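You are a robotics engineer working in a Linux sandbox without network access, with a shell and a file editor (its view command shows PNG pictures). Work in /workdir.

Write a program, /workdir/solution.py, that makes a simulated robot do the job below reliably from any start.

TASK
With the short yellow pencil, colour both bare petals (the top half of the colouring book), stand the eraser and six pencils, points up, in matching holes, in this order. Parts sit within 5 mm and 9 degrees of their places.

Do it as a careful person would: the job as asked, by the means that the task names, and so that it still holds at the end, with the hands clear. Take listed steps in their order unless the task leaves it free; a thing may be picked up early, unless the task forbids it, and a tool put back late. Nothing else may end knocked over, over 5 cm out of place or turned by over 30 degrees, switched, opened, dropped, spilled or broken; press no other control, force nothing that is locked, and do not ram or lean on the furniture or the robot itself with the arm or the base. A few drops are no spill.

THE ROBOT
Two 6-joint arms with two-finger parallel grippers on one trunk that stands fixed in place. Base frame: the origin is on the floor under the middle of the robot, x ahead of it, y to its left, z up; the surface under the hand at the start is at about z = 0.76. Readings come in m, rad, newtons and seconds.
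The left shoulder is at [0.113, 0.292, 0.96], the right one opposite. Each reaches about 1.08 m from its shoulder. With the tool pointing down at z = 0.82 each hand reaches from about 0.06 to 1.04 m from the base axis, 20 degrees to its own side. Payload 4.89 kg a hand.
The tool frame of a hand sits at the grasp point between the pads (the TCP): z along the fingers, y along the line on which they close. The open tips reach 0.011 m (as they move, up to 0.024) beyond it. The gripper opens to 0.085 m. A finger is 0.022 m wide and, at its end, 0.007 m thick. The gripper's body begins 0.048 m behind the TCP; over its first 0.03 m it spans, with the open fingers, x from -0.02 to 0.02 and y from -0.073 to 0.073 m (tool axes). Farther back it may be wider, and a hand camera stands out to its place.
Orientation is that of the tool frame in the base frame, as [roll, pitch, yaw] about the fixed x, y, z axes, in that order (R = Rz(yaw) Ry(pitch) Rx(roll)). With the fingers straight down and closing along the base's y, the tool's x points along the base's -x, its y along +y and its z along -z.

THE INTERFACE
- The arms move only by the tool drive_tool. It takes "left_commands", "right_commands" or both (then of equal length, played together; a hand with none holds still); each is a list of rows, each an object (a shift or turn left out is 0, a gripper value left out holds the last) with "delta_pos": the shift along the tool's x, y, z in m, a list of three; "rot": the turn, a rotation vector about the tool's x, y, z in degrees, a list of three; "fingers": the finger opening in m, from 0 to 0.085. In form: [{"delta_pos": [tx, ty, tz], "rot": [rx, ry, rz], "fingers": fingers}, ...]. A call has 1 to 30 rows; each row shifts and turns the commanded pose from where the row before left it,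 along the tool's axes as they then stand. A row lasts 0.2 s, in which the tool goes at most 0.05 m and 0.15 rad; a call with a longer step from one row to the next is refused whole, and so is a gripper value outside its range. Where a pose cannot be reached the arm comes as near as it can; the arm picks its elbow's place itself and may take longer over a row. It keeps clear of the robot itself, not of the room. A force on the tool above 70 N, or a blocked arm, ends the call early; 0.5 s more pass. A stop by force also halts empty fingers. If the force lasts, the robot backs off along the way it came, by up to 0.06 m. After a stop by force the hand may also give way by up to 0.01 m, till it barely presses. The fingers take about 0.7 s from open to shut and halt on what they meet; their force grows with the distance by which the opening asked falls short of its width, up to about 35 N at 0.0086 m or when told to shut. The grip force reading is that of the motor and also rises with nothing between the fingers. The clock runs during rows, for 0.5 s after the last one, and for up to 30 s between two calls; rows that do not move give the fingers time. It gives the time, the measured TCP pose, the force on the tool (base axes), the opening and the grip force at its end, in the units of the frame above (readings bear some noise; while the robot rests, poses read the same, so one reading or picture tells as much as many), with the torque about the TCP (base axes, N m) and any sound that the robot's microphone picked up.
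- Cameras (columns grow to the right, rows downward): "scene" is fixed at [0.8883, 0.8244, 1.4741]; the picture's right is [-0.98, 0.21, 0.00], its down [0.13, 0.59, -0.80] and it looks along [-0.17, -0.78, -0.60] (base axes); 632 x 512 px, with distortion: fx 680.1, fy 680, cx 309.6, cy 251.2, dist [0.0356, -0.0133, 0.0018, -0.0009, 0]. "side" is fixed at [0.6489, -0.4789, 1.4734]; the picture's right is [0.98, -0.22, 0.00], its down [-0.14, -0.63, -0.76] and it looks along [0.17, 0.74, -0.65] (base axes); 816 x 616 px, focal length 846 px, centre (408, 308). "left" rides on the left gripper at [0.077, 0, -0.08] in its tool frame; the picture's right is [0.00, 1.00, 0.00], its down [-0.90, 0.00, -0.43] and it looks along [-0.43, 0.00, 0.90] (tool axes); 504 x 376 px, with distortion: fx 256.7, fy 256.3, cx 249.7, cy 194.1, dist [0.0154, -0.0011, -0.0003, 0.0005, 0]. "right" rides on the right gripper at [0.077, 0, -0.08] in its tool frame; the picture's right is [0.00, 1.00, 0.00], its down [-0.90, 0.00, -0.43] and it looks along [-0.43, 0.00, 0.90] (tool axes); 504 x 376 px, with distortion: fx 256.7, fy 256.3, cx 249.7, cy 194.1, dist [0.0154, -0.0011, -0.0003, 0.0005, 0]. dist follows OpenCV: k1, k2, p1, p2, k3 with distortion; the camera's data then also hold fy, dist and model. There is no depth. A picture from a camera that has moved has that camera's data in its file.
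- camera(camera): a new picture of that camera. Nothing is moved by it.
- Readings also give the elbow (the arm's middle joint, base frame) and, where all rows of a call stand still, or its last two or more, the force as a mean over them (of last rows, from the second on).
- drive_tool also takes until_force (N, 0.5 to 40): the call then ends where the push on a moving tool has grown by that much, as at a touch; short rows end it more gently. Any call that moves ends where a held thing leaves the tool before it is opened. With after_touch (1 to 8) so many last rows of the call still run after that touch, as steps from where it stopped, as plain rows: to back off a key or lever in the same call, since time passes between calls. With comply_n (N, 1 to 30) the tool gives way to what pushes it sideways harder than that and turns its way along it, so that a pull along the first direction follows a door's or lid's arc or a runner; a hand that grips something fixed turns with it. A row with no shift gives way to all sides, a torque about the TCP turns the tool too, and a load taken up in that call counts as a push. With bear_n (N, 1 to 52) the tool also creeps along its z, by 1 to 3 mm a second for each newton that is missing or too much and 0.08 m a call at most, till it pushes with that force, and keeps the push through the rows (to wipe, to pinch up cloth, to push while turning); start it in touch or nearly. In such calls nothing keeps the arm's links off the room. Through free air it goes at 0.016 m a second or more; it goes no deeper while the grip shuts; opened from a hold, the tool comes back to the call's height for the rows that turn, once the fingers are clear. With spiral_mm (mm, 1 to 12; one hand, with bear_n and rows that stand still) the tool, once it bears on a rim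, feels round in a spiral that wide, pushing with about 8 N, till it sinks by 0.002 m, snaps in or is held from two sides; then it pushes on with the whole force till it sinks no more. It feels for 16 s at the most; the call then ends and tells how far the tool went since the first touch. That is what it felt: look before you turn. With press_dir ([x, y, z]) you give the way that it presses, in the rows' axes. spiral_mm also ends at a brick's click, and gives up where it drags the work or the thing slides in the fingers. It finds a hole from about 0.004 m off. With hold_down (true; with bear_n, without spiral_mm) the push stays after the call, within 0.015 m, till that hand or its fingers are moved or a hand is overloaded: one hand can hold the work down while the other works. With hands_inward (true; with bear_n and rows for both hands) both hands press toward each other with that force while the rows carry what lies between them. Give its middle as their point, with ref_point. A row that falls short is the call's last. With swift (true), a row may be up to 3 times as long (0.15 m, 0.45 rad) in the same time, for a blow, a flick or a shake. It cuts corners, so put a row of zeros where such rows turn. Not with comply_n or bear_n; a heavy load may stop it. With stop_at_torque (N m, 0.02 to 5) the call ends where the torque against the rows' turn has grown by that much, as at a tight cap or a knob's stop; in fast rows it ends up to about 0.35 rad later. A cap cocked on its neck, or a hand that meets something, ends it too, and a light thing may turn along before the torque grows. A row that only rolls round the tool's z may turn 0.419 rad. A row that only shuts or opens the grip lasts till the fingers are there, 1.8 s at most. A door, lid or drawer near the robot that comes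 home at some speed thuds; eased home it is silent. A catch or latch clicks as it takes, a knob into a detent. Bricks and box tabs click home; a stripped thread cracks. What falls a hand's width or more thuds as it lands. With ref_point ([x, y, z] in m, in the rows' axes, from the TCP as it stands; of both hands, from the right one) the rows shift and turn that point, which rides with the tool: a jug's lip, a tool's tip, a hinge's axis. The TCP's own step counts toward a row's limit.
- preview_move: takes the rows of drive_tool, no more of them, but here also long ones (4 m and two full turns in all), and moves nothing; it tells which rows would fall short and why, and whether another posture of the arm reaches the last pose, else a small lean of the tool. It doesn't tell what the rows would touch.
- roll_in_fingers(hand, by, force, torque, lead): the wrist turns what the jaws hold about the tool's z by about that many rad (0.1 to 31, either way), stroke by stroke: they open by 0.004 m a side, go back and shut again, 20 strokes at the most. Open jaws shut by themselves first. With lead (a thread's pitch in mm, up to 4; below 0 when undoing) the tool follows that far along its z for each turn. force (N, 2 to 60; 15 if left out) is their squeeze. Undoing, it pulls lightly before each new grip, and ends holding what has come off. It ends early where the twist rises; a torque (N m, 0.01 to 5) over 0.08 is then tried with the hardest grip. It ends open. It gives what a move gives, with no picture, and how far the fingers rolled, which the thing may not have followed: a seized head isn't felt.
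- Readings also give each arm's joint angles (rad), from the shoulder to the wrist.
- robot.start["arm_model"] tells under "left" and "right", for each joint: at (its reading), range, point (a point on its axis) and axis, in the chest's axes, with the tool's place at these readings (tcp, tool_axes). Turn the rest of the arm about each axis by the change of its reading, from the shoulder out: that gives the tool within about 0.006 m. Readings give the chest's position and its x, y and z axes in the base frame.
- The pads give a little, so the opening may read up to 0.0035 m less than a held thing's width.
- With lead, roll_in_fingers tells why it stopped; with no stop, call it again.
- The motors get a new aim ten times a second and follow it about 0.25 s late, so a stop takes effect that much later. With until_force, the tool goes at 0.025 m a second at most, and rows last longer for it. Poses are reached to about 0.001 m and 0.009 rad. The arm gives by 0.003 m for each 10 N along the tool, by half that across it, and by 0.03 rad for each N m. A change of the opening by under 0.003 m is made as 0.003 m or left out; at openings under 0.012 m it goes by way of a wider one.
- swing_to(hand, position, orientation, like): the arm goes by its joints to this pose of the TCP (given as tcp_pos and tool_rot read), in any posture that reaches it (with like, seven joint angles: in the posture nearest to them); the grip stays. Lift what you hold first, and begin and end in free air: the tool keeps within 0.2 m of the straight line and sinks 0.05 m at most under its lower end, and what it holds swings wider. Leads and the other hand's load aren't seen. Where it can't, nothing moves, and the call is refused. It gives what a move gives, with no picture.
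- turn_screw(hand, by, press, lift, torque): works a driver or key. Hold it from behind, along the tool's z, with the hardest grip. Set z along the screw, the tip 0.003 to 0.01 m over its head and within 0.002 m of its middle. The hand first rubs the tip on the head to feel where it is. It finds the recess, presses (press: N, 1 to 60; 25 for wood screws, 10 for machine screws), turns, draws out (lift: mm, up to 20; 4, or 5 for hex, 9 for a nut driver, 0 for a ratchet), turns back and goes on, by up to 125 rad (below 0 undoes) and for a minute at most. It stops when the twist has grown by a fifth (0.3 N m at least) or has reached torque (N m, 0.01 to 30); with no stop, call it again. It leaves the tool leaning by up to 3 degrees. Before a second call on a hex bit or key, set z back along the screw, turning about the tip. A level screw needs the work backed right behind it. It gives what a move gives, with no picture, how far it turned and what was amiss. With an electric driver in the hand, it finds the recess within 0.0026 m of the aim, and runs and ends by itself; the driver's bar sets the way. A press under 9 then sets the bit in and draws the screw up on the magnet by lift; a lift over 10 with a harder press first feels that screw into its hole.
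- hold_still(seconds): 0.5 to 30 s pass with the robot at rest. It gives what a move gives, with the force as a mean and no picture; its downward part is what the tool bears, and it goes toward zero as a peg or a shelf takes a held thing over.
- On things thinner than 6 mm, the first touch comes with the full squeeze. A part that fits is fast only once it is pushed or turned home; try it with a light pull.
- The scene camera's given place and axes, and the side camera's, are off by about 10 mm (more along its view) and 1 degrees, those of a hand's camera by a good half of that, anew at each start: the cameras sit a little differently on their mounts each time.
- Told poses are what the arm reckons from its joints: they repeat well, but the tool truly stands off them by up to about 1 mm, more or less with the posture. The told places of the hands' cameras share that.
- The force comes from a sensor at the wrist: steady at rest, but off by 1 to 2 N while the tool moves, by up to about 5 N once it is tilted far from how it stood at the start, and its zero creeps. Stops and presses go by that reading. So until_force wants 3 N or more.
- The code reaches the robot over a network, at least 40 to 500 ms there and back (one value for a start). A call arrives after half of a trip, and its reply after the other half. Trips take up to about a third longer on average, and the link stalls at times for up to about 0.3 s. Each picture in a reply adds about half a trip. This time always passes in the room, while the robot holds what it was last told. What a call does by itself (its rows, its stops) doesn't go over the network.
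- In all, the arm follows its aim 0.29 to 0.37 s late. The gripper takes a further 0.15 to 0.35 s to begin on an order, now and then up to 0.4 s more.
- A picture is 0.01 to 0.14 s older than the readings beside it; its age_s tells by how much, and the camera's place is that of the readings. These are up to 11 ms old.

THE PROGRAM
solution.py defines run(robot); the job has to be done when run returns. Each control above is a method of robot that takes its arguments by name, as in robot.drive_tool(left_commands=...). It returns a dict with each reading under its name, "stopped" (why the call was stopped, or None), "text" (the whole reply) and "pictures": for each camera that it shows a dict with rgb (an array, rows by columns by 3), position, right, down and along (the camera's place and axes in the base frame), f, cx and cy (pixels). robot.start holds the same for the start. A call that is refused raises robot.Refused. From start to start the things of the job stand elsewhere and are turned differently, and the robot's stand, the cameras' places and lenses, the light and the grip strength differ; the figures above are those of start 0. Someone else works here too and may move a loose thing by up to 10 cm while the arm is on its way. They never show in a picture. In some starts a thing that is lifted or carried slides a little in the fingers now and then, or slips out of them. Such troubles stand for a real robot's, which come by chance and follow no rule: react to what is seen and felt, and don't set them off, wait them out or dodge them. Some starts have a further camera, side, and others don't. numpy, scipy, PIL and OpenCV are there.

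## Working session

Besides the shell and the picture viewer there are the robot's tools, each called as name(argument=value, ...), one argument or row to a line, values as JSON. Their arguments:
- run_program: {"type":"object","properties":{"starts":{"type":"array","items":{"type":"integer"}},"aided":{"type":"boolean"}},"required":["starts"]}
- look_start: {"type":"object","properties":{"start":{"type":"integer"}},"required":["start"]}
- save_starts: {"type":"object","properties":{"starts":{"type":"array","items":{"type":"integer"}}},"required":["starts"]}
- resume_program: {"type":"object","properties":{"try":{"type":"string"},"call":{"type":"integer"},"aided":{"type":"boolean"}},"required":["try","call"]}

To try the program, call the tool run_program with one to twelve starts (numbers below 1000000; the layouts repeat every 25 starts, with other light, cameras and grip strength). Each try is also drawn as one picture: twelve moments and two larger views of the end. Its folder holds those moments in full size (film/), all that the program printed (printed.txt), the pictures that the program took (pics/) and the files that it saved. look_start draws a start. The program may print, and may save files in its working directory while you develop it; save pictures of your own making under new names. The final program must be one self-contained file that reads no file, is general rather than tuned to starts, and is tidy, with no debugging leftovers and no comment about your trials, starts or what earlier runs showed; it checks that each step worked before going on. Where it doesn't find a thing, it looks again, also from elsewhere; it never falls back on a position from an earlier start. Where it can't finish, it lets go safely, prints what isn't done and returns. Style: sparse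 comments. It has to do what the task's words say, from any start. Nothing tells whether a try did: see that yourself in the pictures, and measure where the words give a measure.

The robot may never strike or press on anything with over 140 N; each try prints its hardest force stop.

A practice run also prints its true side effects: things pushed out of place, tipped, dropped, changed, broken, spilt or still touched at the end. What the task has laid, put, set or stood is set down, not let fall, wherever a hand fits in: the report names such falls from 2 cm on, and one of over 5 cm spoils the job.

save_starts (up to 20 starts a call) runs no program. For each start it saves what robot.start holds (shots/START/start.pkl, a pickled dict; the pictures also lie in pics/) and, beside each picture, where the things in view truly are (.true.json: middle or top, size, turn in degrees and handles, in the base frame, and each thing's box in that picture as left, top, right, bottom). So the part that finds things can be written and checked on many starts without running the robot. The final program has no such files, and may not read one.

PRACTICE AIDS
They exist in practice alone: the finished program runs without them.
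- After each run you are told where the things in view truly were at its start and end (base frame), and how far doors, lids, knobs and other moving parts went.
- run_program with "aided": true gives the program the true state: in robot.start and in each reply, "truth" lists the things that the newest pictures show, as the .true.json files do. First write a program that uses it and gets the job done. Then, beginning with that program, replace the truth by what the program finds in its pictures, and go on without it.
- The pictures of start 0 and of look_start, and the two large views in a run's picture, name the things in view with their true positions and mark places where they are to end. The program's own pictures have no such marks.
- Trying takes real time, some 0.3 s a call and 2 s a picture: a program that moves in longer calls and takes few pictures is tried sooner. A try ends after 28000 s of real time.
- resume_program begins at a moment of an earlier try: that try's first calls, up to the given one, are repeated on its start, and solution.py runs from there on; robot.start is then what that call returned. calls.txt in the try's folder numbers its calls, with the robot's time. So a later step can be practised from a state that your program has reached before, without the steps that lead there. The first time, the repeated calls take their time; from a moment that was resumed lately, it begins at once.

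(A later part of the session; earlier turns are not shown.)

```bash
cd /workdir && cp solution.py final_v2.py && rm -rf src_045 && cp -r src src_045 && sed -n 520,1010p solution.py
```

```text
PENCILS = [Kind(tint + " pencil", tint, 0.076 if tint == "orange" else 0.088, 0.008, 0.007, 0.016, 0.0035)
           for tint in ("orange", "grey", "blue", "green", "red", "yellow")]
YELLOW = PENCILS[-1]

# hue and its spread in degrees, and the saturations between which the tint begins to count
TINTS = {"orange": (22, 7, 0.25, 0.55), "blue": (221, 14, 0.15, 0.45), "green": (127, 25, 0.08, 0.35),
         "red": (0, 9, 0.2, 0.5), "yellow": (46, 8, 0.2, 0.55), "sleeve": (212, 12, 0.1, 0.3),
         "wood": (28, 14, 0.07, 0.25), "cover": (337, 10, 0.25, 0.45)}


def hue_saturation_value(colours):
    return cv2.split(cv2.cvtColor(np.float32(colours), cv2.COLOR_RGB2HSV))


def likeness(colours, tint):
    hue, saturation, _ = hue_saturation_value(colours)
    middle, spread, low, high = TINTS[tint]
    return np.exp(-0.5 * (((hue - middle + 180) % 360 - 180) / spread) ** 2) * ramp(saturation, low, high)


def evidence(kind, colours, step):
    """How much each cell looks like the thing's body, and like its head: the point, or an edge of the white end."""
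    _, saturation, value = hue_saturation_value(colours)
    value = np.log(blur(value, 0.0007 / step) + 5)
    if kind.tint == "grey":
        dark = cv2.morphologyEx(value, cv2.MORPH_BLACKHAT, disc(0.011 / step))
        body = ramp(dark, 0.02, 0.25) * ramp(saturation, 0.25, 0.1)
    else:
        body = likeness(colours, kind.tint)
    if kind not in PENCILS:
        head = ramp(cv2.morphologyEx(value, cv2.MORPH_GRADIENT, disc(0.0015 / step)), 0.06, 0.2)
    else:
        head = likeness(colours, "wood") * ramp(saturation, 0.65, 0.45)
    return np.float32(body), np.float32(head)


def outline_score(kind, images, step, poses, pitch):
    """How well the thing's outline fits at each pose: row, column, angle."""
    body, head, beside = images
    row, col, cos, sin = np.float32([*poses[:, :2].T, np.cos(poses[:, 2]), np.sin(poses[:, 2])])[..., None]

    def mean(image, along, across):
        spans = [np.linspace(*ends, 2 + int(abs(ends[1] - ends[0]) / pitch)) / step for ends in (along, across)]
        a, b = np.float32(np.meshgrid(*spans)).reshape(2, 1, -1)
        return cv2.remap(image, col + a * sin + b * cos, row + a * cos - b * sin, cv2.INTER_LINEAR).mean(1)

    def flanks(image, along, start):
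        return np.maximum(*[mean(image, along, (side * start, side * (start + 0.003))) for side in (1, -1)])

    butt, neck, half = -kind.length / 2, kind.length / 2 - kind.head, kind.width / 2 - 0.001
    across, shaft = (-half, half), (butt + 0.001, neck - 0.001)
    ends = [mean(body, (end, end + way * 0.005), across) - mean(body, (end, end - way * 0.005), across)
            for end, way in ((butt, 1), (neck, -1))]
    fit = np.maximum(mean(body, shaft, across) - flanks(beside, shaft, half + 0.003) + 0.25 * sum(ends), 0)
    if kind not in PENCILS:
        white = (neck + 0.005, -butt - 0.002)
        edges = [mean(head, white, (side * half, side * (half + 0.001))) for side in (1, -1)]
        edges = np.mean(edges + [mean(head, (-butt - 0.001, -butt + 0.001), across)], 0)
        inside = mean(head, (neck + 0.005, -butt - 0.005), (-0.006, 0.006))
        return fit ** 2 * (0.3 + 0.6 * np.maximum(edges - inside, 0))
    wood = (neck + 0.001, -butt - 0.006)
    return fit * (0.15 + np.maximum(mean(head, wood, (-0.0018, 0.0018)) - flanks(head, wood, 0.0048), 0))


def find(kind, colours, seen, chart, sight):
    """The likeliest pose of a lying thing on a chart that was seen along sight."""
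    step = chart.step
    images = [image * seen for image in evidence(kind, colours, step)]
    # the eraser's near side shows next to its top, and is no part of the ground beside it
    side = chart.axes @ sight / -sight[2] * kind.thickness / step * (kind not in PENCILS)
    images.append(np.minimum(images[0], ndimage.shift(images[0], side, order=0)))
    smooth = blur(images[0], 0.2 * kind.width / step)
    ridge = cv2.morphologyEx(smooth, cv2.MORPH_TOPHAT, disc(kind.width / step))
    stride = max(int(round(0.25 * kind.width / step)), 1)
    cells = np.argwhere(ridge[::stride, ::stride] > 0.2) * stride
    if len(cells) == 0:
        return Sighting(chart.origin, 0.0, 0.0)
    angles = np.radians(np.arange(0, 360, 6))
    poses = np.c_[np.repeat(cells, len(angles), 0), np.tile(angles, len(cells))]
    soft = [blur(image, 0.001 / step) for image in images]
    scores = np.concatenate([outline_score(kind, soft, step, poses[k:k + 30000], 0.006)
                             for k in range(0, len(poses), 30000)])

    def refine(pose, reach):
        grid = np.stack(np.meshgrid(*[np.linspace(-1, 1, 9)] * 3), -1).reshape(-1, 3)
        for scale in (1, 0.4, 0.15):
            along, across, spin = (grid * scale * [reach / step, 0.003 / step, 0.08]).T
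            cos, sin = np.cos(pose[2]), np.sin(pose[2])
            near = pose + np.c_[along * cos - across * sin, along * sin + across * cos, spin]
            fit = outline_score(kind, images, step, near, 0.0012)
            pose = near[fit.argmax()]
        return float(fit.max()), pose

    first = refine(poses[scores.argmax()], 0.004)
    back = first[1] + [*(-kind.head / step * np.array([np.cos(first[1][2]), np.sin(first[1][2])])), np.pi]
    score, pose = max(first, refine(back, 0.016), key=lambda entry: entry[0])
    return Sighting(chart.place(pose[:2]), wrap(pose[2] + bearing(chart.axes[0])), score)


def find_upright(kind, views, foot, lowest):
    """The likeliest foot of an upright thing near a place, by how all views show it from some height up."""
    chart, ridges = Chart(foot, (0.2, 0.2), 0.001), []
    highest = max(kind.length - kind.head - 0.6 * kind.width - 0.006, lowest)
    for view, height in product(views, np.linspace(lowest, highest, 4)):
        colours, seen = view.sample(chart.points + UP * height)
        body = blur(evidence(kind, colours, chart.step)[0] * seen, 1)
        ridges.append(cv2.morphologyEx(body, cv2.MORPH_TOPHAT, disc(kind.width / chart.step)))
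    fit = blur(np.min(ridges, 0), 0.3 * kind.width / chart.step)
    return Sighting(chart.place(np.unravel_index(fit.argmax(), fit.shape)), 0.0, float(fit.max()))


def silhouette(view, kind, foot, axis, depth=0.007):
    """How sharply a thing stands out along a line, and how far along the line it seems to begin."""
    sight = unit(foot - view.pose()[0])
    across = unit(np.cross(axis, sight))
    front = foot + unit(np.cross(axis, across) * -np.sign(np.cross(axis, across) @ sight)) * depth / 2
    along, sideways = np.arange(-0.024, 0.036, 0.0004), np.arange(-60, 61) * 0.0004
    colours, _ = view.sample(front + along[:, None, None] * axis + sideways[:, None] * across, 0.6)
    level = cv2.blur(np.log(colours + 10), (7, 3))
    reach = int((kind.width / 2 + 0.0035) / 0.0004)
    columns = 60 + np.arange(-12, 13)
    steps = [level[:, columns] - level[:, columns + way * reach] for way in (1, -1)]
    contrast = np.minimum(*[np.linalg.norm(step, axis=-1) for step in steps]) * (np.sum(steps[0] * steps[1], -1) > 0)
    shaft = np.median(contrast[along > 0.014], 0)
    profile = contrast[:, shaft > 0.8 * shaft.max() - 1e-9].mean(1)
    excess = np.minimum(profile, shaft.max()) - 0.45 * np.median(profile[along > 0.014])
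    return float(shaft.max()), float(along[np.cumsum(excess).argmin()])


def mosaic(views, chart):
    """The median of what the views show on a chart, and how many of them see each cell."""
    stack, unseen = np.empty((*chart.shape, 3, len(views)), np.uint16), 60000
    for k, view in enumerate(views):
        colours, seen = view.sample(chart.points)
        stack[..., k] = np.where(seen[..., None], 16 * colours, unseen)
    count = (stack[..., 0, :] < unseen).sum(-1)
    stack.sort(-1)
    middle = [np.take_along_axis(stack, np.maximum(k, 0)[..., None, None], -1)[..., 0] / np.float32(32)
              for k in ((count - 1) // 2, count // 2)]
    return np.where(count[..., None] > 0, sum(middle), np.float32(150)), count


# ---------------------------------------------------------------- the holder

def likeliest_hole(touches):
    """Where to feel next, after touches that stopped short; they stop deeper on the bevel round the hole."""
    if not touches:
        return np.zeros(3)
    offsets, touches = Chart(np.zeros(3), (0.01, 0.01), 0.0002).points, np.array(touches)
    apart = np.linalg.norm(offsets[..., None, :2] - touches[:, :2], axis=-1)
    tops = [touches[:, 2] + np.clip(bevel - 1.3 * apart, 0, 0.0013) for bevel in (0, 0.0014, 0.002)]
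    misfit = len(touches) * np.var(tops, -1) / 0.0008 ** 2
    odds = np.exp(misfit.min() - misfit).sum(0) * np.exp(-np.linalg.norm(offsets, axis=-1) / 0.0008)
    odds *= np.prod(1 - 0.9 * np.exp(-(apart / 0.0005) ** 4), -1)
    return offsets[np.unravel_index(blur(odds, 1.5).argmax(), odds.shape)]


class Holder:
    """A block with a slot and six ringed holes in a row; its pose is x, y, z and the row's direction."""

    HEIGHT, SIZE, DEPTH = 0.0385, (0.15, 0.048), 0.028
    STATIONS = np.r_[-0.0597, -0.0367 + 0.02 * np.arange(6)]
    RING, SLOT = 0.0079, (0.0072, 0.01225)

    def __init__(self):
        self.pose = self.order = None
        self.lost = True

    def locate(self, views, middle, size):
        """Find the rough pose by the row of dark spots."""
        chart = Chart([*middle[:2], TABLE + self.HEIGHT], size, 0.0015)
        colours, _ = mosaic(views, chart)
        shade = blur(np.log(colours.min(-1) + 10), 0.001 / chart.step)
        spots = blur(shade, 0.009 / chart.step) - blur(shade, 0.004 / chart.step)
        cells = np.argwhere((spots == cv2.dilate(spots, disc(0.006 / chart.step))) & (spots > 0.06))
        best = least = 0.12
        for angle in np.radians(np.arange(0, 360, 2)) if len(cells) else []:
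            points, normals = self.rim([*(-self.STATIONS[3] * heading(angle)), angle])
            inner, outer = [chart.read(shade, chart.place(cells)[:, None] + points + normals * offset)
                            for offset in (-0.002, 0.002)]
            scores = np.clip(outer - inner, -0.2, 0.25).mean(1)
            if scores.max() > best:
                best = scores.max()
                self.pose = np.r_[chart.place(cells[scores.argmax()]) - self.STATIONS[3] * heading(angle), angle]
        if best == least:
            raise Trouble("the holder is not in sight")

    def rim(self, pose):
        """Points on the edges of the slot and the rings, and the directions out of them."""
        circle = np.exp(2j * np.pi * np.arange(16) / 16)
        sides = np.repeat([1, -1, 1j, -1j], 5)
        across = np.tile(np.linspace(-0.7, 0.7, 5), 4) * np.where(sides.real, 1j, 1) + sides
        slot = self.STATIONS[0] + across.real * self.SLOT[0] + 1j * across.imag * self.SLOT[1]
        flat = np.r_[slot, (self.STATIONS[1:, None] + self.RING * circle).ravel()], np.r_[sides, np.tile(circle, 6)]
        points, normals = [np.c_[v.real, v.imag, 0 * v.real] @ turn(UP * pose[3]).T for v in flat]
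        return points + pose[:3], normals

    def refine(self, views):
        """Fit the pose to the edges in the views; gives the share of the edges that agree."""
        free = np.array([1, 1, len(views) > 1, 1])
        for reach in (0.003, 0.002, 0.0012):
            points, normals = self.rim(self.pose)
            offsets = np.linspace(-reach, reach, 25)
            marks = []
            for view in views:
                colours, seen = view.sample(points[:, None] + normals[:, None] * offsets[:, None], 0.6)
                profile = colours.min(-1)
                slope = np.gradient(profile, offsets, axis=1) / (profile.max(1, keepdims=True) + 10)
                for k in np.flatnonzero(seen.all(1) & (slope.max(1) > 50) & (slope.argmax(1) % 24 > 0)):
                    edge, eye = points[k] + normals[k] * offsets[slope[k].argmax()], view.pose()[0]
                    marks.append([k, *edge, *((edge - eye) / (edge - eye)[2])])
            if len(marks) < 20:
                return 0.0
            index, edges, rays = np.split(np.array(marks), [1, 4], 1)
            index, start = index[:, 0].astype(int), self.pose

            def misses(change):
                pose = start + change * free
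                points, normals = self.rim(pose)
                return np.sum((edges + rays * (pose[2] - start[2]) - points[index]) * normals[index], 1)

            fit = least_squares(misses, np.zeros(4), loss="cauchy", f_scale=0.0003, x_scale=0.001, gtol=1e-14)
            self.pose = start + fit.x * free
        return np.sum(abs(fit.fun) < 0.0005) / (len(points) * len(views))

    def track(self, view):
        """Bring the pose up to date from one view; False if the holder is no longer near it."""
        before, changes = self.pose, lattice([-0.008] * 3, [0.008] * 3, 0.002)
        poses = before + np.insert(changes, 2, 0, 1) * [1, 1, 1, 15]
        points, normals = np.moveaxis([self.rim(pose) for pose in poses], 1, 0)
        inner, outer = [np.log(view.sample(points + normals * side, 1)[0].min(-1) + 10) for side in (-0.002, 0.002)]
        fits = []
        for self.pose in (before, poses[np.clip(outer - inner, -0.2, 0.25).mean(1).argmax()]):
            self.refine([view])
            fits.append((self.refine([view]), self.pose))
        share, self.pose = max(fits, key=lambda fit: fit[0])
        colours = self.ring_colours([view])[range(6), [PENCILS.index(kind) for kind in self.order[1:]]]
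        if share < 0.3 or np.median(colours) < 0.15:
            self.pose, self.lost = before, True
        return not self.lost

    def ring_colours(self, views):
        """How much each ring looks like each pencil."""
        points, normals = self.rim(self.pose)
        bands = (points - 0.0015 * normals)[20:].reshape(6, 16, 3)
        colours = np.float32(np.median(np.concatenate([view.sample(bands)[0] for view in views], 1), 1)[:, None])
        pale = ramp(hue_saturation_value(colours)[1], 0.4, 0.15)
        return np.hstack([pale if kind.tint == "grey" else likeness(colours, kind.tint) for kind in PENCILS])

    def read_order(self, views):
        """The things that belong in the slot and the holes, in the order of the row."""
        fits = self.ring_colours(views)
        holes, kinds = linear_sum_assignment(-fits)
        if np.sort(fits[holes, kinds])[1] < 0.15:
            raise Trouble("the holes' colours are unclear")
        return [ERASER] + [PENCILS[k] for k in kinds]

    def mouth(self, kind):
        return self.pose[:3] + heading(self.pose[3]) * self.STATIONS[self.order.index(kind)]

    def facing(self, askew=0.0):
        """The direction from the robot's side across the row, turned towards the slot by askew."""
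        way = np.sign(np.sin(self.pose[3]))
        return wrap(self.pose[3] - way * (np.pi / 2 + askew))


# ---------------------------------------------------------------- the desk

def largest_patch(mask):
    labels, count = ndimage.label(mask)
    return labels == 1 + np.bincount(labels.ravel())[1:].argmax() if count else mask


def cover_patch(colours, seen, step):
    """Mask of the book's magenta cover; empty where too little of it shows."""
    patch = np.uint8((blur(likeness(colours, "cover"), 0.002 / step) > 0.4) & seen)
    patch = largest_patch(cv2.morphologyEx(patch, cv2.MORPH_CLOSE, disc(0.006 / step)) > 0)
    return patch & (patch.sum() * step ** 2 > 0.006)


def agreement(views, points):
    """How well the views agree on sharp details, if these lay at the points."""
    total = energy = count = 0
    for view in views:
        colours, seen = view.sample(points, 0.8)
        level, seen = np.log(colours + 10), cv2.erode(np.uint8(seen), disc(2))
        detail = (level - blur(level, 1.5)) * seen[..., None]
        detail /= np.sqrt(blur((detail ** 2).sum(-1), 2) + 0.02 ** 2)[..., None]
        total, energy, count = total + detail, energy + (detail ** 2).sum(-1), count + np.float32(seen)
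    return blur(((total ** 2).sum(-1) - energy) / np.maximum(count * (count - 1), 12), 1.5)


def within(points, place, yaw, length, width):
    """Which points lie in an oblong."""
    offsets = points - place
    return (abs(offsets @ heading(yaw)) < length / 2) & (abs(offsets @ heading(yaw + np.pi / 2)) < width / 2)


class Desk:
    """A rough map of heights and bare stretches, with the places of the loose things."""

    SIZE = (0.72, 0.9)

    def __init__(self, views, middle, page, holder):
        self.chart = chart = Chart([*middle[:2], TABLE], self.SIZE, 0.002)
        self.page, self.holder, self.lying = page, holder, {}
        levels = np.arange(0, 0.1, 0.004)
        scores = np.array([agreement(views, chart.points + UP * level) for level in levels])
        sure = cv2.morphologyEx(np.uint8(scores.max(0) > 0.25), cv2.MORPH_OPEN, disc(1))
        self.relief = ndimage.median_filter(np.float32(levels[scores.argmax(0)] * sure), 3)
        raised = cv2.morphologyEx(np.uint8(self.relief > 0.014), cv2.MORPH_CLOSE, disc(6))
        self.lids = cv2.dilate(cv2.morphologyEx(raised, cv2.MORPH_OPEN, disc(12)), disc(1))

        colours, count = mosaic(views, chart)
        _, saturation, value = hue_saturation_value(blur(colours, 1))
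        clutter = (scores[:5].max(0) > 0.15) | (saturation > 0.2) | (value < 50) | (count < 2)
        self.clutter = cv2.morphologyEx(np.uint8(clutter), cv2.MORPH_OPEN, disc(1)) > 0

        cover = cv2.morphologyEx(np.uint8(cover_patch(colours, count > 0, chart.step)), cv2.MORPH_OPEN, disc(2))
        if not cover.any():
            raise Trouble("the book is not in sight")
        corners = cv2.boxPoints(cv2.minAreaRect(cv2.findNonZero(cover)))
        self.book = cv2.fillConvexPoly(np.zeros(chart.shape, np.uint8), np.int32(np.round(corners)), 1)

    def floor(self, place):
        """The height of what a thing at this place lies on."""
        return TABLE + (self.page - TABLE) * float(self.chart.read(self.book, place)[0])

    def covered(self, points, apart_from=None, margin=0.0):
        """The heights of the loose things over the points."""
        heights = np.zeros(points.shape[:-1], np.float32)
        for kind, thing in self.lying.items():
            if kind is not apart_from:
                under = within(points, thing.place, thing.yaw, kind.length + 2 * margin, kind.width + 2 * margin)
                heights[under] = thing.place[2] + kind.thickness / 2 - TABLE
        return heights

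    def spot(self, kind, colours, seen, chart, sight, least=0.35):
        """Find a loose thing, passing over the others, the holder and the pictures on lids; True if it is there."""
        free = (self.chart.read(self.lids, chart.points) == 0) & (self.covered(chart.points, kind, 0.002) == 0)
        free &= ~within(chart.points, self.holder.pose[:3], self.holder.pose[3], *np.add(Holder.SIZE, 0.012))
        thing = find(kind, colours, seen & free, chart, sight)
        if thing.score < least and kind is ERASER:
            thing, least = find(ON_EDGE, colours, seen & free, chart, sight), 0.55
            thing = thing._replace(place=thing.place + sight / sight[2] * (ON_EDGE.face - kind.face))
        if thing.score < least:
            return False
        place = np.r_[thing.place[:2], self.floor(thing.place) + kind.thickness / 2]
        self.lying[kind] = thing._replace(place=place)
        self.relief[(self.covered(self.chart.points, None, 0.01) > 0) & (self.relief < 0.017)] = 0
        return True

    def build(self, place, yaw, size, top):
        """Enter a block in the map of heights."""
        under = within(self.chart.points, place, yaw, *size)
        self.relief[under] = np.maximum(self.relief[under], top - TABLE)

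    def shun(self, place):
        """Keep a place where something went wrong from counting as bare."""
        self.clutter |= within(self.chart.points, place, 0.0, 0.05, 0.05)

    def obstacles(self, apart_from):
        """Maps of the heights that a hand must clear, each widened further."""
        heights = np.max([self.relief * (self.relief > 0.01), self.book * np.float32(self.page - TABLE),
                          self.covered(self.chart.points, apart_from)], 0)
        return [cv2.dilate(heights, disc(radius)) for radius in (0, 1, 2, 4, 8)]

    def crowding(self, obstacles, points):
        """How deep the points reach into the obstacles or near them."""
        depths = [(self.chart.read(heights, points) + TABLE - np.maximum(points[:, 2], TABLE)).max()
                  for heights in obstacles]
        return float(np.clip(np.array(depths) / 0.006, 0, 1) @ [4, 3, 2, 1, 0.5])

    def bare_spots(self, near, apart_from=None):
        """Places with bare desk round them, the roomy and near ones first."""
        taken = self.clutter | (self.covered(self.chart.points, apart_from, 0.005) > 0)
        room = depth_inside(~taken)[::8, ::8].ravel() * self.chart.step
        places = self.chart.points[::8, ::8].reshape(-1, 3)
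        merit = np.minimum(room, 0.09) - 0.1 * np.linalg.norm(places - near, axis=1)
        return [places[k] for k in np.argsort(-merit) if room[k] > 0.05]


# ---------------------------------------------------------------- the drawing

def yellowness(colours):
    """How much blue is missing, whatever the brightness."""
    level = np.log(np.maximum(colours, 0) + 6)
    return np.minimum(level[..., 0], level[..., 1] + 0.05) - level[..., 2]


def outlined_fields(colours, seen, step):
    """Label the fields between the printed lines."""
    grey = blur(colours[..., :2].mean(-1), 0.0002 / step)
    ink = 1 - grey / np.maximum(cv2.morphologyEx(grey, cv2.MORPH_CLOSE, disc(0.0017 / step)), 1)
    strong = np.percentile(ink[seen], 97)
    cores = cv2.erode(((ink < 0.3 * strong) & seen).astype(np.uint8), disc(0.0004 / step))
    labels, _ = ndimage.label(cores)
    distance, nearest = ndimage.distance_transform_edt(labels == 0, return_indices=True)
    return labels[tuple(nearest)] * (distance < 0.002 / step), labels


def bare_petals(colours, seen, step):
    """Masks of the uncoloured fields that belong to the yellow flower head."""
    fields, cores = outlined_fields(colours, seen, step)
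    index = np.arange(1, fields.max() + 1)
    tint = np.array(ndimage.median(yellowness(colours), cores, index))
    area = np.bincount(fields.ravel())[1:] * step ** 2
    petal_sized = (area > 12e-6) & (area < 200e-6)
    if petal_sized.sum() < 6:
        return []
    yellow = np.median(np.sort(tint[petal_sized])[-6:])
    paper = np.percentile(yellowness(colours)[seen], 15)
    coloured = petal_sized & (tint > paper + 0.55 * (yellow - paper))
    head = np.isin(fields, index[coloured])
    found = []
    for label in index[petal_sized & ~coloured]:
        field = fields == label
        border = cv2.dilate(field.astype(np.uint8), disc(0.0008 / step)).astype(bool) & ~field
        room = depth_inside(cores == label).max() * step
        if room > 0.0012 and head[border].mean() > 0.15 and seen[border].all():
            found.append((room, field))
    return [field for _, field in sorted(found, key=lambda entry: -entry[0])[:2]]


def mark_evidence(trail, fresh, blank, chart, reach):
    """Log odds for each shift, in cells, between the point's reckoned trail and the fresh marks on blank paper."""
    rubbed = np.zeros(chart.shape, np.float32)
    for start, end in zip(trail, trail[1:]):
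        np.add.at(rubbed, tuple(np.int32(np.linspace(start, end, 12).round()).T), np.linalg.norm(end - start) / 12)
    expected = 1 - np.exp(-blur(rubbed, 0.0006 / chart.step) / 0.15)[reach:-reach, reach:-reach]
    found = cv2.matchTemplate(np.float32(blank * fresh), expected, cv2.TM_CCORR)
    possible = cv2.matchTemplate(np.float32(blank ** 2), expected ** 2, cv2.TM_CCORR)
    strength = np.clip(found / (possible + 0.001), 0.15, 1.5)
    return strength * (2 * found - strength * possible) / 8


class Colouring:
    """Fills the bare petals with the pencil in a hand, and checks the marks between the strokes."""

    LEAN, LOOK_LEAN = np.radians(42), np.radians(20)
    PRESS, MARGIN, REACH = 2.0, 0.0007, 35
    SHIFTS = Chart(np.zeros(3), (0.014, 0.014), 0.0002).points

    def __init__(self, arm, flower):
        self.arm, self.middle = arm, flower
        self.chart = Chart(flower, (0.07, 0.07), 0.0002)
        self.yaw = arm.outward(flower) - np.radians(15)
        self.petals = self.outlines = self.paper = self.odds = None
        self.tip, self.leeway = np.zeros(3), 0.0016

    def pose(self, point, lean=LEAN):
        axes = attitude(self.yaw, lean)
        return point - axes @ self.tip, axes

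    def look(self):
        """How far each cell of the chart is yellow, from 0 to 1."""
        above = self.middle + UP * 0.022
        self.arm.move(self.pose(above), self.pose(above, self.LOOK_LEAN))
        view = self.arm.look()
        colours, seen = view.sample(self.chart.points, restore=False)
        if self.petals is None:
            petals = bare_petals(colours, seen, self.chart.step)
            if len(petals) < 2:
                raise Trouble("the bare petals are not in sight")
            self.petals, self.outlines = petals, self.ink(colours)
            self.paper = np.median(yellowness(colours)[depth_inside(petals[0]) > 5])
            self.middle = self.chart.points[petals[0] | petals[1]].mean(0)
        else:
            self.follow_page(colours)
            colours, seen = view.sample(self.chart.points, restore=False)
        return ramp(blur(yellowness(colours), 1), self.paper + 0.1, self.paper + 0.6)

    @staticmethod
    def ink(colours):
        level = np.log(colours[..., 0] + 10)
        return blur(level, 1.5) - blur(level, 6)

    def follow_page(self, colours):
        """Shift the chart along with the printed lines."""
        rim = 70
        score = cv2.matchTemplate(self.ink(colours), self.outlines[rim:-rim, rim:-rim], cv2.TM_CCOEFF_NORMED)
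        if score.max() < 0.4:
            raise Trouble("the flower is not where it was")
        shift = self.chart.place(np.subtract(np.unravel_index(score.argmax(), score.shape), rim)) - self.chart.origin
        self.chart.shift(shift)
        self.middle = self.middle + shift

    def set_down(self, point):
        """Bring the point onto the page by touch; gives the force reading without a load."""
        arm = self.arm
        arm.move(self.pose(point + UP * 0.009))
```

View /workdir/runs/045_start121/film.png

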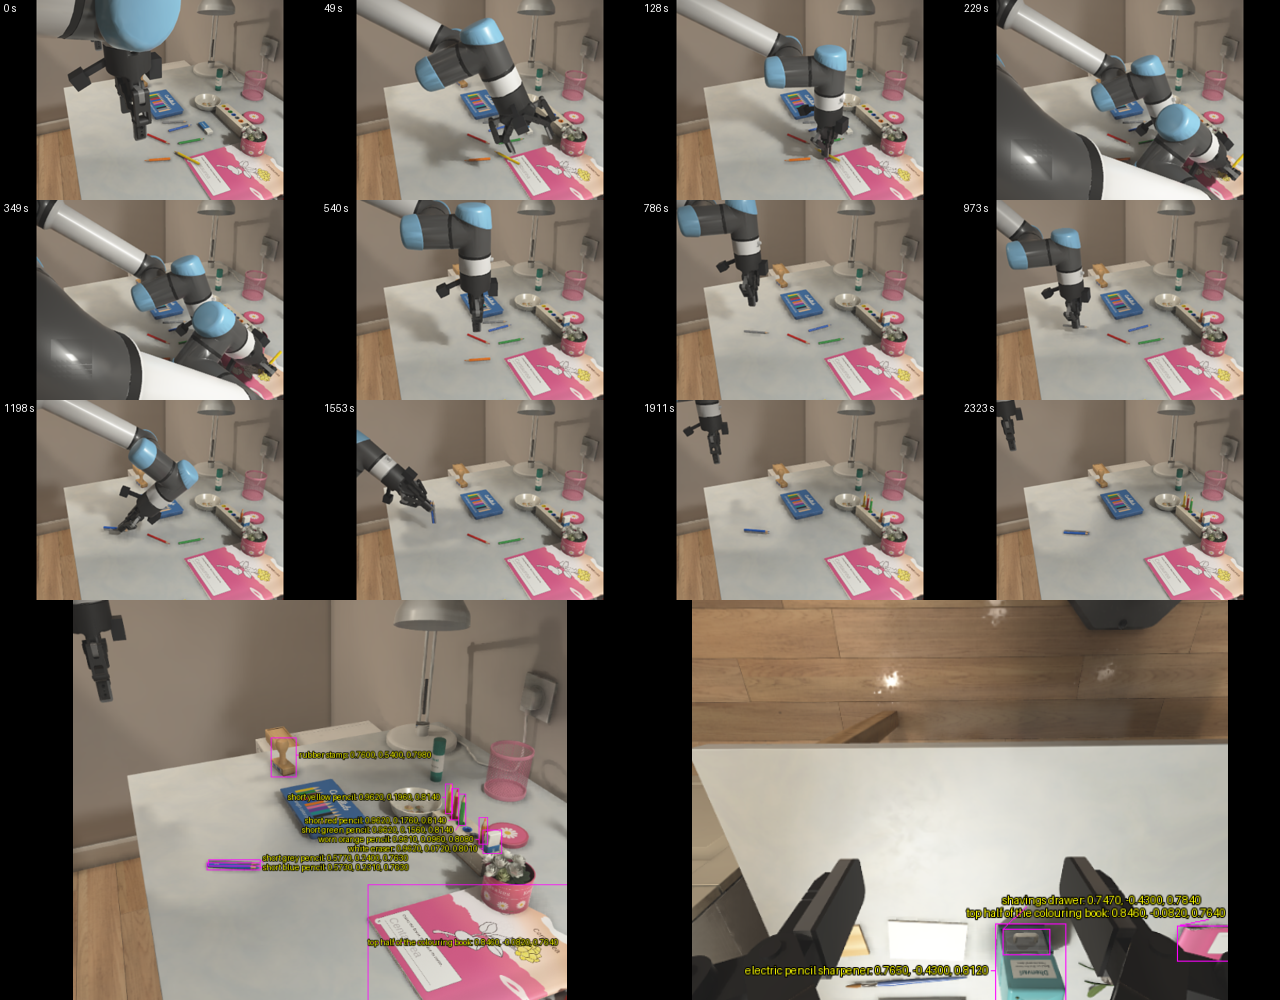

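```bash
cd /workdir && sed -n 1010,1702p solution.py | sed -n 95,400p
```

```text
class Load(namedtuple("Load", "kind butt spin tilt")):
    """A held thing: its butt in the tool frame, and the tool's attitude to it when it lies flat."""

    @property
    def axis(self):
        return attitude(self.spin, self.tilt)[0]


def span(kind, grasp):
    """What lies between the pads: a thing's width, or its length if it is taken by the ends."""
    return kind.length if abs(np.sin(grasp.spin)) > 0.5 else kind.width


def head_grasp(kind):
    """The slanting grasp from which a thing can be turned upright."""
    return Grasp(kind.length / 2 - (0.013 if kind is ERASER else 0.026), 0.0, -SLANT)


def upright_tilt(kind):
    return np.radians(40) if kind is ERASER else SLANT


def grasp_pose(kind, thing, grasp):
    """The tool's pose with the lowest edge of the pads on the ground beside the thing."""
    axes = attitude(thing.yaw + grasp.spin, grasp.tilt)
    point = thing.place + heading(thing.yaw) * grasp.offset - UP * kind.thickness / 2
    return point - axes @ [0.011 * np.sign(grasp.tilt), 0, finger_reach(span(kind, grasp) + CLEARANCE)], axes


def upright_pose(kind, foot, yaw):
    """The tool's pose for a firm grip on a standing thing."""
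    axes = attitude(yaw, upright_tilt(kind))
    if kind is ERASER:
        return foot + UP * 0.056 - axes @ [0, 0, 0.014], axes
    return foot + UP * (kind.length - 0.024) - axes @ [-0.0053, 0, 0.0188], axes


def lying_at(kind, spot, yaw):
    return Sighting(spot + UP * kind.thickness / 2, yaw)


def laying_pose(load, thing):
    """The tool's pose that makes its load lie like that."""
    axes = attitude(thing.yaw + load.spin, load.tilt)
    return thing.place - axes @ (load.butt + load.axis * load.kind.length / 2), axes


@cache
def hand_points(opening):
    body = lattice([-0.022, -0.073, -0.09], [0.022, 0.073, -0.055], 0.008)
    camera = lattice([0.064, -0.025, -0.118], [0.105, 0.025, -0.079], 0.008)
    return np.vstack(finger_parts(opening, 0.005) + [body, camera])


class Job:
    def __init__(self, robot):
        self.robot = robot
        self.left, self.right = self.arms = [Arm(robot, hand) for hand in HANDS]
        self.holder = Holder()
        self.book = self.desk = self.stage = self.colouring = None
        self.coloured, self.stood = False, []
        self.last_seen, self.upended, self.failed, self.searches = {}, {}, [], 0

    def succeeds(self, step, *args):
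        try:
            step(*args)
            return True
        except (Trouble, self.robot.Refused) as trouble:
            print(f"{step.__name__}: {trouble}")
            if isinstance(trouble, Slipped):
                self.last_seen[trouble.kind] = np.r_[trouble.place[:2], TABLE]
            if isinstance(trouble, Blocked) and self.desk:
                self.desk.shun(trouble.place)
            return False

    def attempt(self, tries, step, *args):
        for _ in range(tries):
            if self.succeeds(step, *args):
                return True
            self.clear_hands()
        return False

    def clear_hands(self):
        """Bring the hands up and put down whatever they hold."""
        for step in (Arm.rise, self.unload):
            for arm in self.arms:
                any(self.succeeds(step, arm) for _ in range(3))

    def use(self, arm):
        """Take the other arm out of this one's way."""
        other = self.right if arm is self.left else self.left
        if other.side * other.place[1] < 0.5 or other.place[2] < 0.98:
            other.park()
        return arm

    # looking

    def find_book(self):
        chart = Chart([0.75, 0, TABLE], (0.9, 1.2), 0.003)

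        def views():
            for arm in (self.right, self.left):
                yield View(self.robot.start["pictures"][arm.hand], arm.mount, WIDE)
            for arm, y in ((self.right, -0.15), (self.right, -0.4), (self.left, 0.15)):
                self.use(arm).travel(np.array([0.55, y, 1.06]), attitude(0), WIDE)
                yield arm.look()

        for view in views():
            view.mount.balance([view])
            cover = cover_patch(*view.sample(chart.points), chart.step)
            if cover.any():
                return chart.points[cover].mean(0)
        raise Trouble("the book is not in sight")

    def sweep(self, arm):
        """Views over the desk, from other places with each search."""
        nudge = np.array([-0.03 * (self.searches % 2), -0.03 * (self.searches % 3), 0])
        aims = [self.book + [x, y, 0] + nudge for x, y in SWEEP[arm.hand]]
        return [view for aim in aims if (view := self.use(arm).look_at(aim, 0.3, np.radians(-10)))]

    def survey(self):
        """Measure both cameras on the book's print, then map the desk and find everything."""
        self.book = self.find_book()
        views = []
        for arm in (self.right, self.left):
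            own = []
            for distance, *angles in ORBIT:
                yaw, tilt, roll = np.radians(angles) * [-arm.side, 1, -arm.side]
                view = self.use(arm).look_at(self.book, distance, arm.outward(self.book) + yaw, tilt, roll)
                own += [view] if view else []
                if view and not views and len(own) == 1:
                    chart = Chart(self.book, (0.4, 0.4), 0.003)
                    cover = cover_patch(*view.sample(chart.points), chart.step)
                    self.book = chart.points[cover].mean(0) if cover.any() else self.book
            own += self.sweep(arm)
            arm.mount.balance(own)
            miss, details = measure_mount(own, self.book)
            if miss > 0.6:
                raise Trouble("the camera's pictures do not agree")
            arm.page = float(np.median(details[:, 2]))
            views += own
        self.searches += 1
        middle = self.book + [-0.08, 0.23, 0]
        self.holder.locate(views, middle, Desk.SIZE)
        views += self.measure_holder()
        self.desk = Desk(views, middle, (self.left.page + self.right.page) / 2, self.holder)
        self.desk.build(self.holder.pose[:3], self.holder.pose[3], Holder.SIZE, self.holder.pose[2])
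        self.take_stock(views, [ERASER])
        self.take_stock(views, sorted(PENCILS, key=lambda kind: kind.tint == "grey"))
        self.colouring = Colouring(self.right, self.find_flower(views))

    def measure_holder(self):
        holder, views = self.holder, []
        for distance, yaw, tilt in ((0.19, 10, 8), (0.18, -30, 10), (0.17, -5, 30)):
            view = self.use(self.left).look_at(holder.pose[:3], distance, holder.facing() + np.radians(yaw),
                                               np.radians(tilt))
            views += [view] if view else []
        if holder.refine(views) < 0.3:
            raise Trouble("the holder's holes are unclear")
        holder.order, holder.lost = holder.order or holder.read_order(views), False
        return views

    def find_holder_again(self):
        holder = self.holder
        self.searches += 1
        holder.locate(self.sweep(self.left), holder.pose[:3], (0.4, 0.4))
        self.measure_holder()
        self.desk.build(holder.pose[:3], holder.pose[3], Holder.SIZE, holder.pose[2])
        for kind in self.stood:
            self.map_standing(kind)

    def map_standing(self, kind):
        mouth, size = self.holder.mouth(kind), (kind.width + 0.002, kind.thickness + 0.002)
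        self.desk.build(mouth, self.holder.facing(), size, mouth[2] - Holder.DEPTH + kind.length)

    def take_stock(self, views, kinds, ruled_out=None):
        """Look all over the desk for things of one height."""
        chart = Chart(self.desk.chart.points.mean((0, 1)) + UP * (kinds[0].face + 0.001), Desk.SIZE, 0.00125)
        colours, count = mosaic(views, chart)
        if ruled_out is not None:
            count[within(chart.points, ruled_out, 0.0, 0.05, 0.05)] = 0
        sight = np.mean([view.pose()[1][:, 2] for view in views], 0)
        return all([self.desk.spot(kind, colours, count > 0, chart, sight, 0.2) for kind in kinds])

    def find_flower(self, views):
        chart = Chart([*self.book[:2], self.right.page], (0.26, 0.26), 0.001)
        colours, count = mosaic(views, chart)
        yellow = ramp(yellowness(colours), 0.2, 0.5) * (count > 0) * (self.desk.covered(chart.points, None, 0.005) == 0)
        yellow = blur(yellow, 8)
        if yellow.max() < 0.25:
            raise Trouble("the flower is not in sight")
        return chart.place(np.unravel_index(yellow.argmax(), yellow.shape))

    def sight(self, kind, view, near):
        """Look for a lying thing in one picture, at the height that it turns out to have."""
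        for size in (0.3, 0.14):
            chart = Chart([*near[:2], self.desk.floor(near) + kind.face], (size, size), size / 400 + 0.0002)
            if view is None or not self.desk.spot(kind, *view.sample(chart.points), chart, near - view.pose()[0]):
                self.desk.lying.pop(kind, None)
                return False
            near = self.desk.lying[kind].place
        return True

    def locate(self, kind):
        """Where a thing lies; if that is not known, look round its last place, then over the rest of the desk."""
        near = self.last_seen.pop(kind, None)
        if kind not in self.desk.lying and near is not None:
            arm = self.use(self.left if self.left.reaches(near + UP * 0.14, attitude(0)) else self.right)
            self.sight(kind, arm.look_at(near, 0.27, arm.outward(near)), near)
        if kind in self.desk.lying and not any(self.reachable(arm, kind, GRASPS) for arm in self.arms):
            near = self.desk.lying.pop(kind).place
        if kind not in self.desk.lying:
            self.searches += 1
            if not self.take_stock(self.sweep(self.left) + self.sweep(self.right), [kind], near):
                raise Trouble(f"the {kind.name} is not in sight")
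        self.last_seen[kind] = self.desk.lying[kind].place
        return self.desk.lying[kind]

    # moving lying things

    def failures(self, arm, kind):
        """The grasps that have failed on the thing where it now lies."""
        return [grasp for hand, place, grasp in self.failed
                if hand is arm and np.linalg.norm(place - self.desk.lying[kind].place) < 0.01]

    def reachable(self, arm, kind, grasps):
        return [grasp for grasp in grasps if -kind.length / 2 + 0.01 < grasp.offset < kind.length / 2 - 0.012
                and span(kind, grasp) < 0.07 and arm.gets_down_to(*grasp_pose(kind, self.desk.lying[kind], grasp))]

    def best_grasp(self, arm, kind, grasps):
        """The cost and the reachable grasp with the most room round the hand; None if there is no grasp."""
        thing, obstacles = self.desk.lying[kind], self.desk.obstacles(kind)

        def cost(grasp):
            (place, axes), width = grasp_pose(kind, thing, grasp), span(kind, grasp)
            rearward = (place - HAND_LENGTH * axes[:, 2] - self.holder.pose[:3]) @ heading(self.holder.facing())
            return (self.desk.crowding(obstacles, place + hand_points(width + CLEARANCE) @ axes.T)
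                    + 40 * abs(grasp.offset) + 2.5 * abs(grasp.tilt) + 4 * (width > kind.width)
                    + 8 * ramp(rearward, -0.12, 0.0) + 0.15 * abs(wrap(thing.yaw + grasp.spin - arm.outward(place)))
                    + sum(2.5 + 3 * (grasp == other) for other in self.failures(arm, kind)
                          if other.offset == grasp.offset and span(kind, other) == width))

        return min([(cost(grasp), grasp) for grasp in self.reachable(arm, kind, grasps)], default=(np.inf, None))

    def handiest(self, kind):
        """The arm that gets at a thing best; the left one, which stands things up, is preferred."""
        return min(self.arms, key=lambda arm: self.best_grasp(arm, kind, GRASPS)[0] + 3 * (arm is self.right))

    def aim(self, arm, kind, grasps, hover):
        """Go over a lying thing and look, till it is seen where it was expected; gives the grasp for it."""
        for _ in range(4):
            expected, (_, grasp) = self.locate(kind), self.best_grasp(arm, kind, grasps)
            if grasp is None:
                raise Trouble(f"no way to take the {kind.name}")
            place, axes = grasp_pose(kind, expected, grasp)
            above = np.r_[place[:2], hover]
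            behind = above - axes[:, 2] * [0.12, 0.12, 0]
            self.use(arm).travel(behind if grasp.tilt > 0 and arm.reaches(behind, axes) else above, axes, WIDE)
            if not self.sight(kind, arm.look(), expected.place):
                self.failed.append((arm, expected.place, grasp))
                raise Trouble(f"the {kind.name} was not there")
            thing = self.locate(kind)
            if np.linalg.norm(thing.place - expected.place) < 0.008 and abs(wrap(thing.yaw - expected.yaw)) < 0.2:
                return thing, grasp
        raise Trouble(f"the {kind.name} does not keep its place")

    def pick(self, arm, kind, grasps, hover=CRUISE):
        """Feel down beside a lying thing and take it."""
        if arm.load:
            raise Trouble("the hand is not free")
        thing, grasp = self.aim(arm, kind, grasps, hover)
        (place, axes), width = grasp_pose(kind, thing, grasp), span(kind, grasp)
        arm.move((np.r_[place[:2], hover], axes), opening=width + CLEARANCE)
        self.failed.append((arm, thing.place, grasp))
        touched = arm.lower(hover - place[2] - 0.03, step=0.005) or arm.lower(0.04, step=0.0017)
        if not touched or arm.place[2] - place[2] > 0.0055:
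            self.desk.shun(thing.place)
            raise Trouble(f"no room beside the {kind.name}")
        lift = UP * (kind is ERASER) * (0.0005 + finger_reach(0.9 * width) - finger_reach(width + CLEARANCE))
        if lift.any():
            arm.shift(lift)
        held = arm.grip(0)
        del self.desk.lying[kind]
        if not 0.88 * width - 0.003 < held < width + 0.002:
            arm.grip(width + CLEARANCE)
            if kind is ERASER and abs(held - kind.thickness) < 0.003:
                self.tip_over(arm)
            self.desk.shun(thing.place)
            raise Trouble(f"missed the {kind.name}")
        middle = axes.T @ (thing.place - place - lift) * [1, 0, 1]
        arm.load = Load(kind, middle - axes.T @ heading(thing.yaw) * kind.length / 2, grasp.spin, grasp.tilt)
        arm.shift(UP * 0.012, step=0.006)
        self.failed.pop()

    def free_up(self, kind):
        """Where a thing lies; a pencil on which grasps keep failing is first drawn into the open."""
        self.locate(kind)
        misses = sum(len(self.failures(arm, kind)) for arm in self.arms)
        if kind is not ERASER and misses >= 2 + 2 * len(self.failures(None, kind)):
            self.drag(kind)
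        return self.locate(kind)

    def drag(self, kind):
        """Slide a pencil under the shut finger tips, the way that gives most room."""
        thing, obstacles, options = self.locate(kind), self.desk.obstacles(kind), []
```

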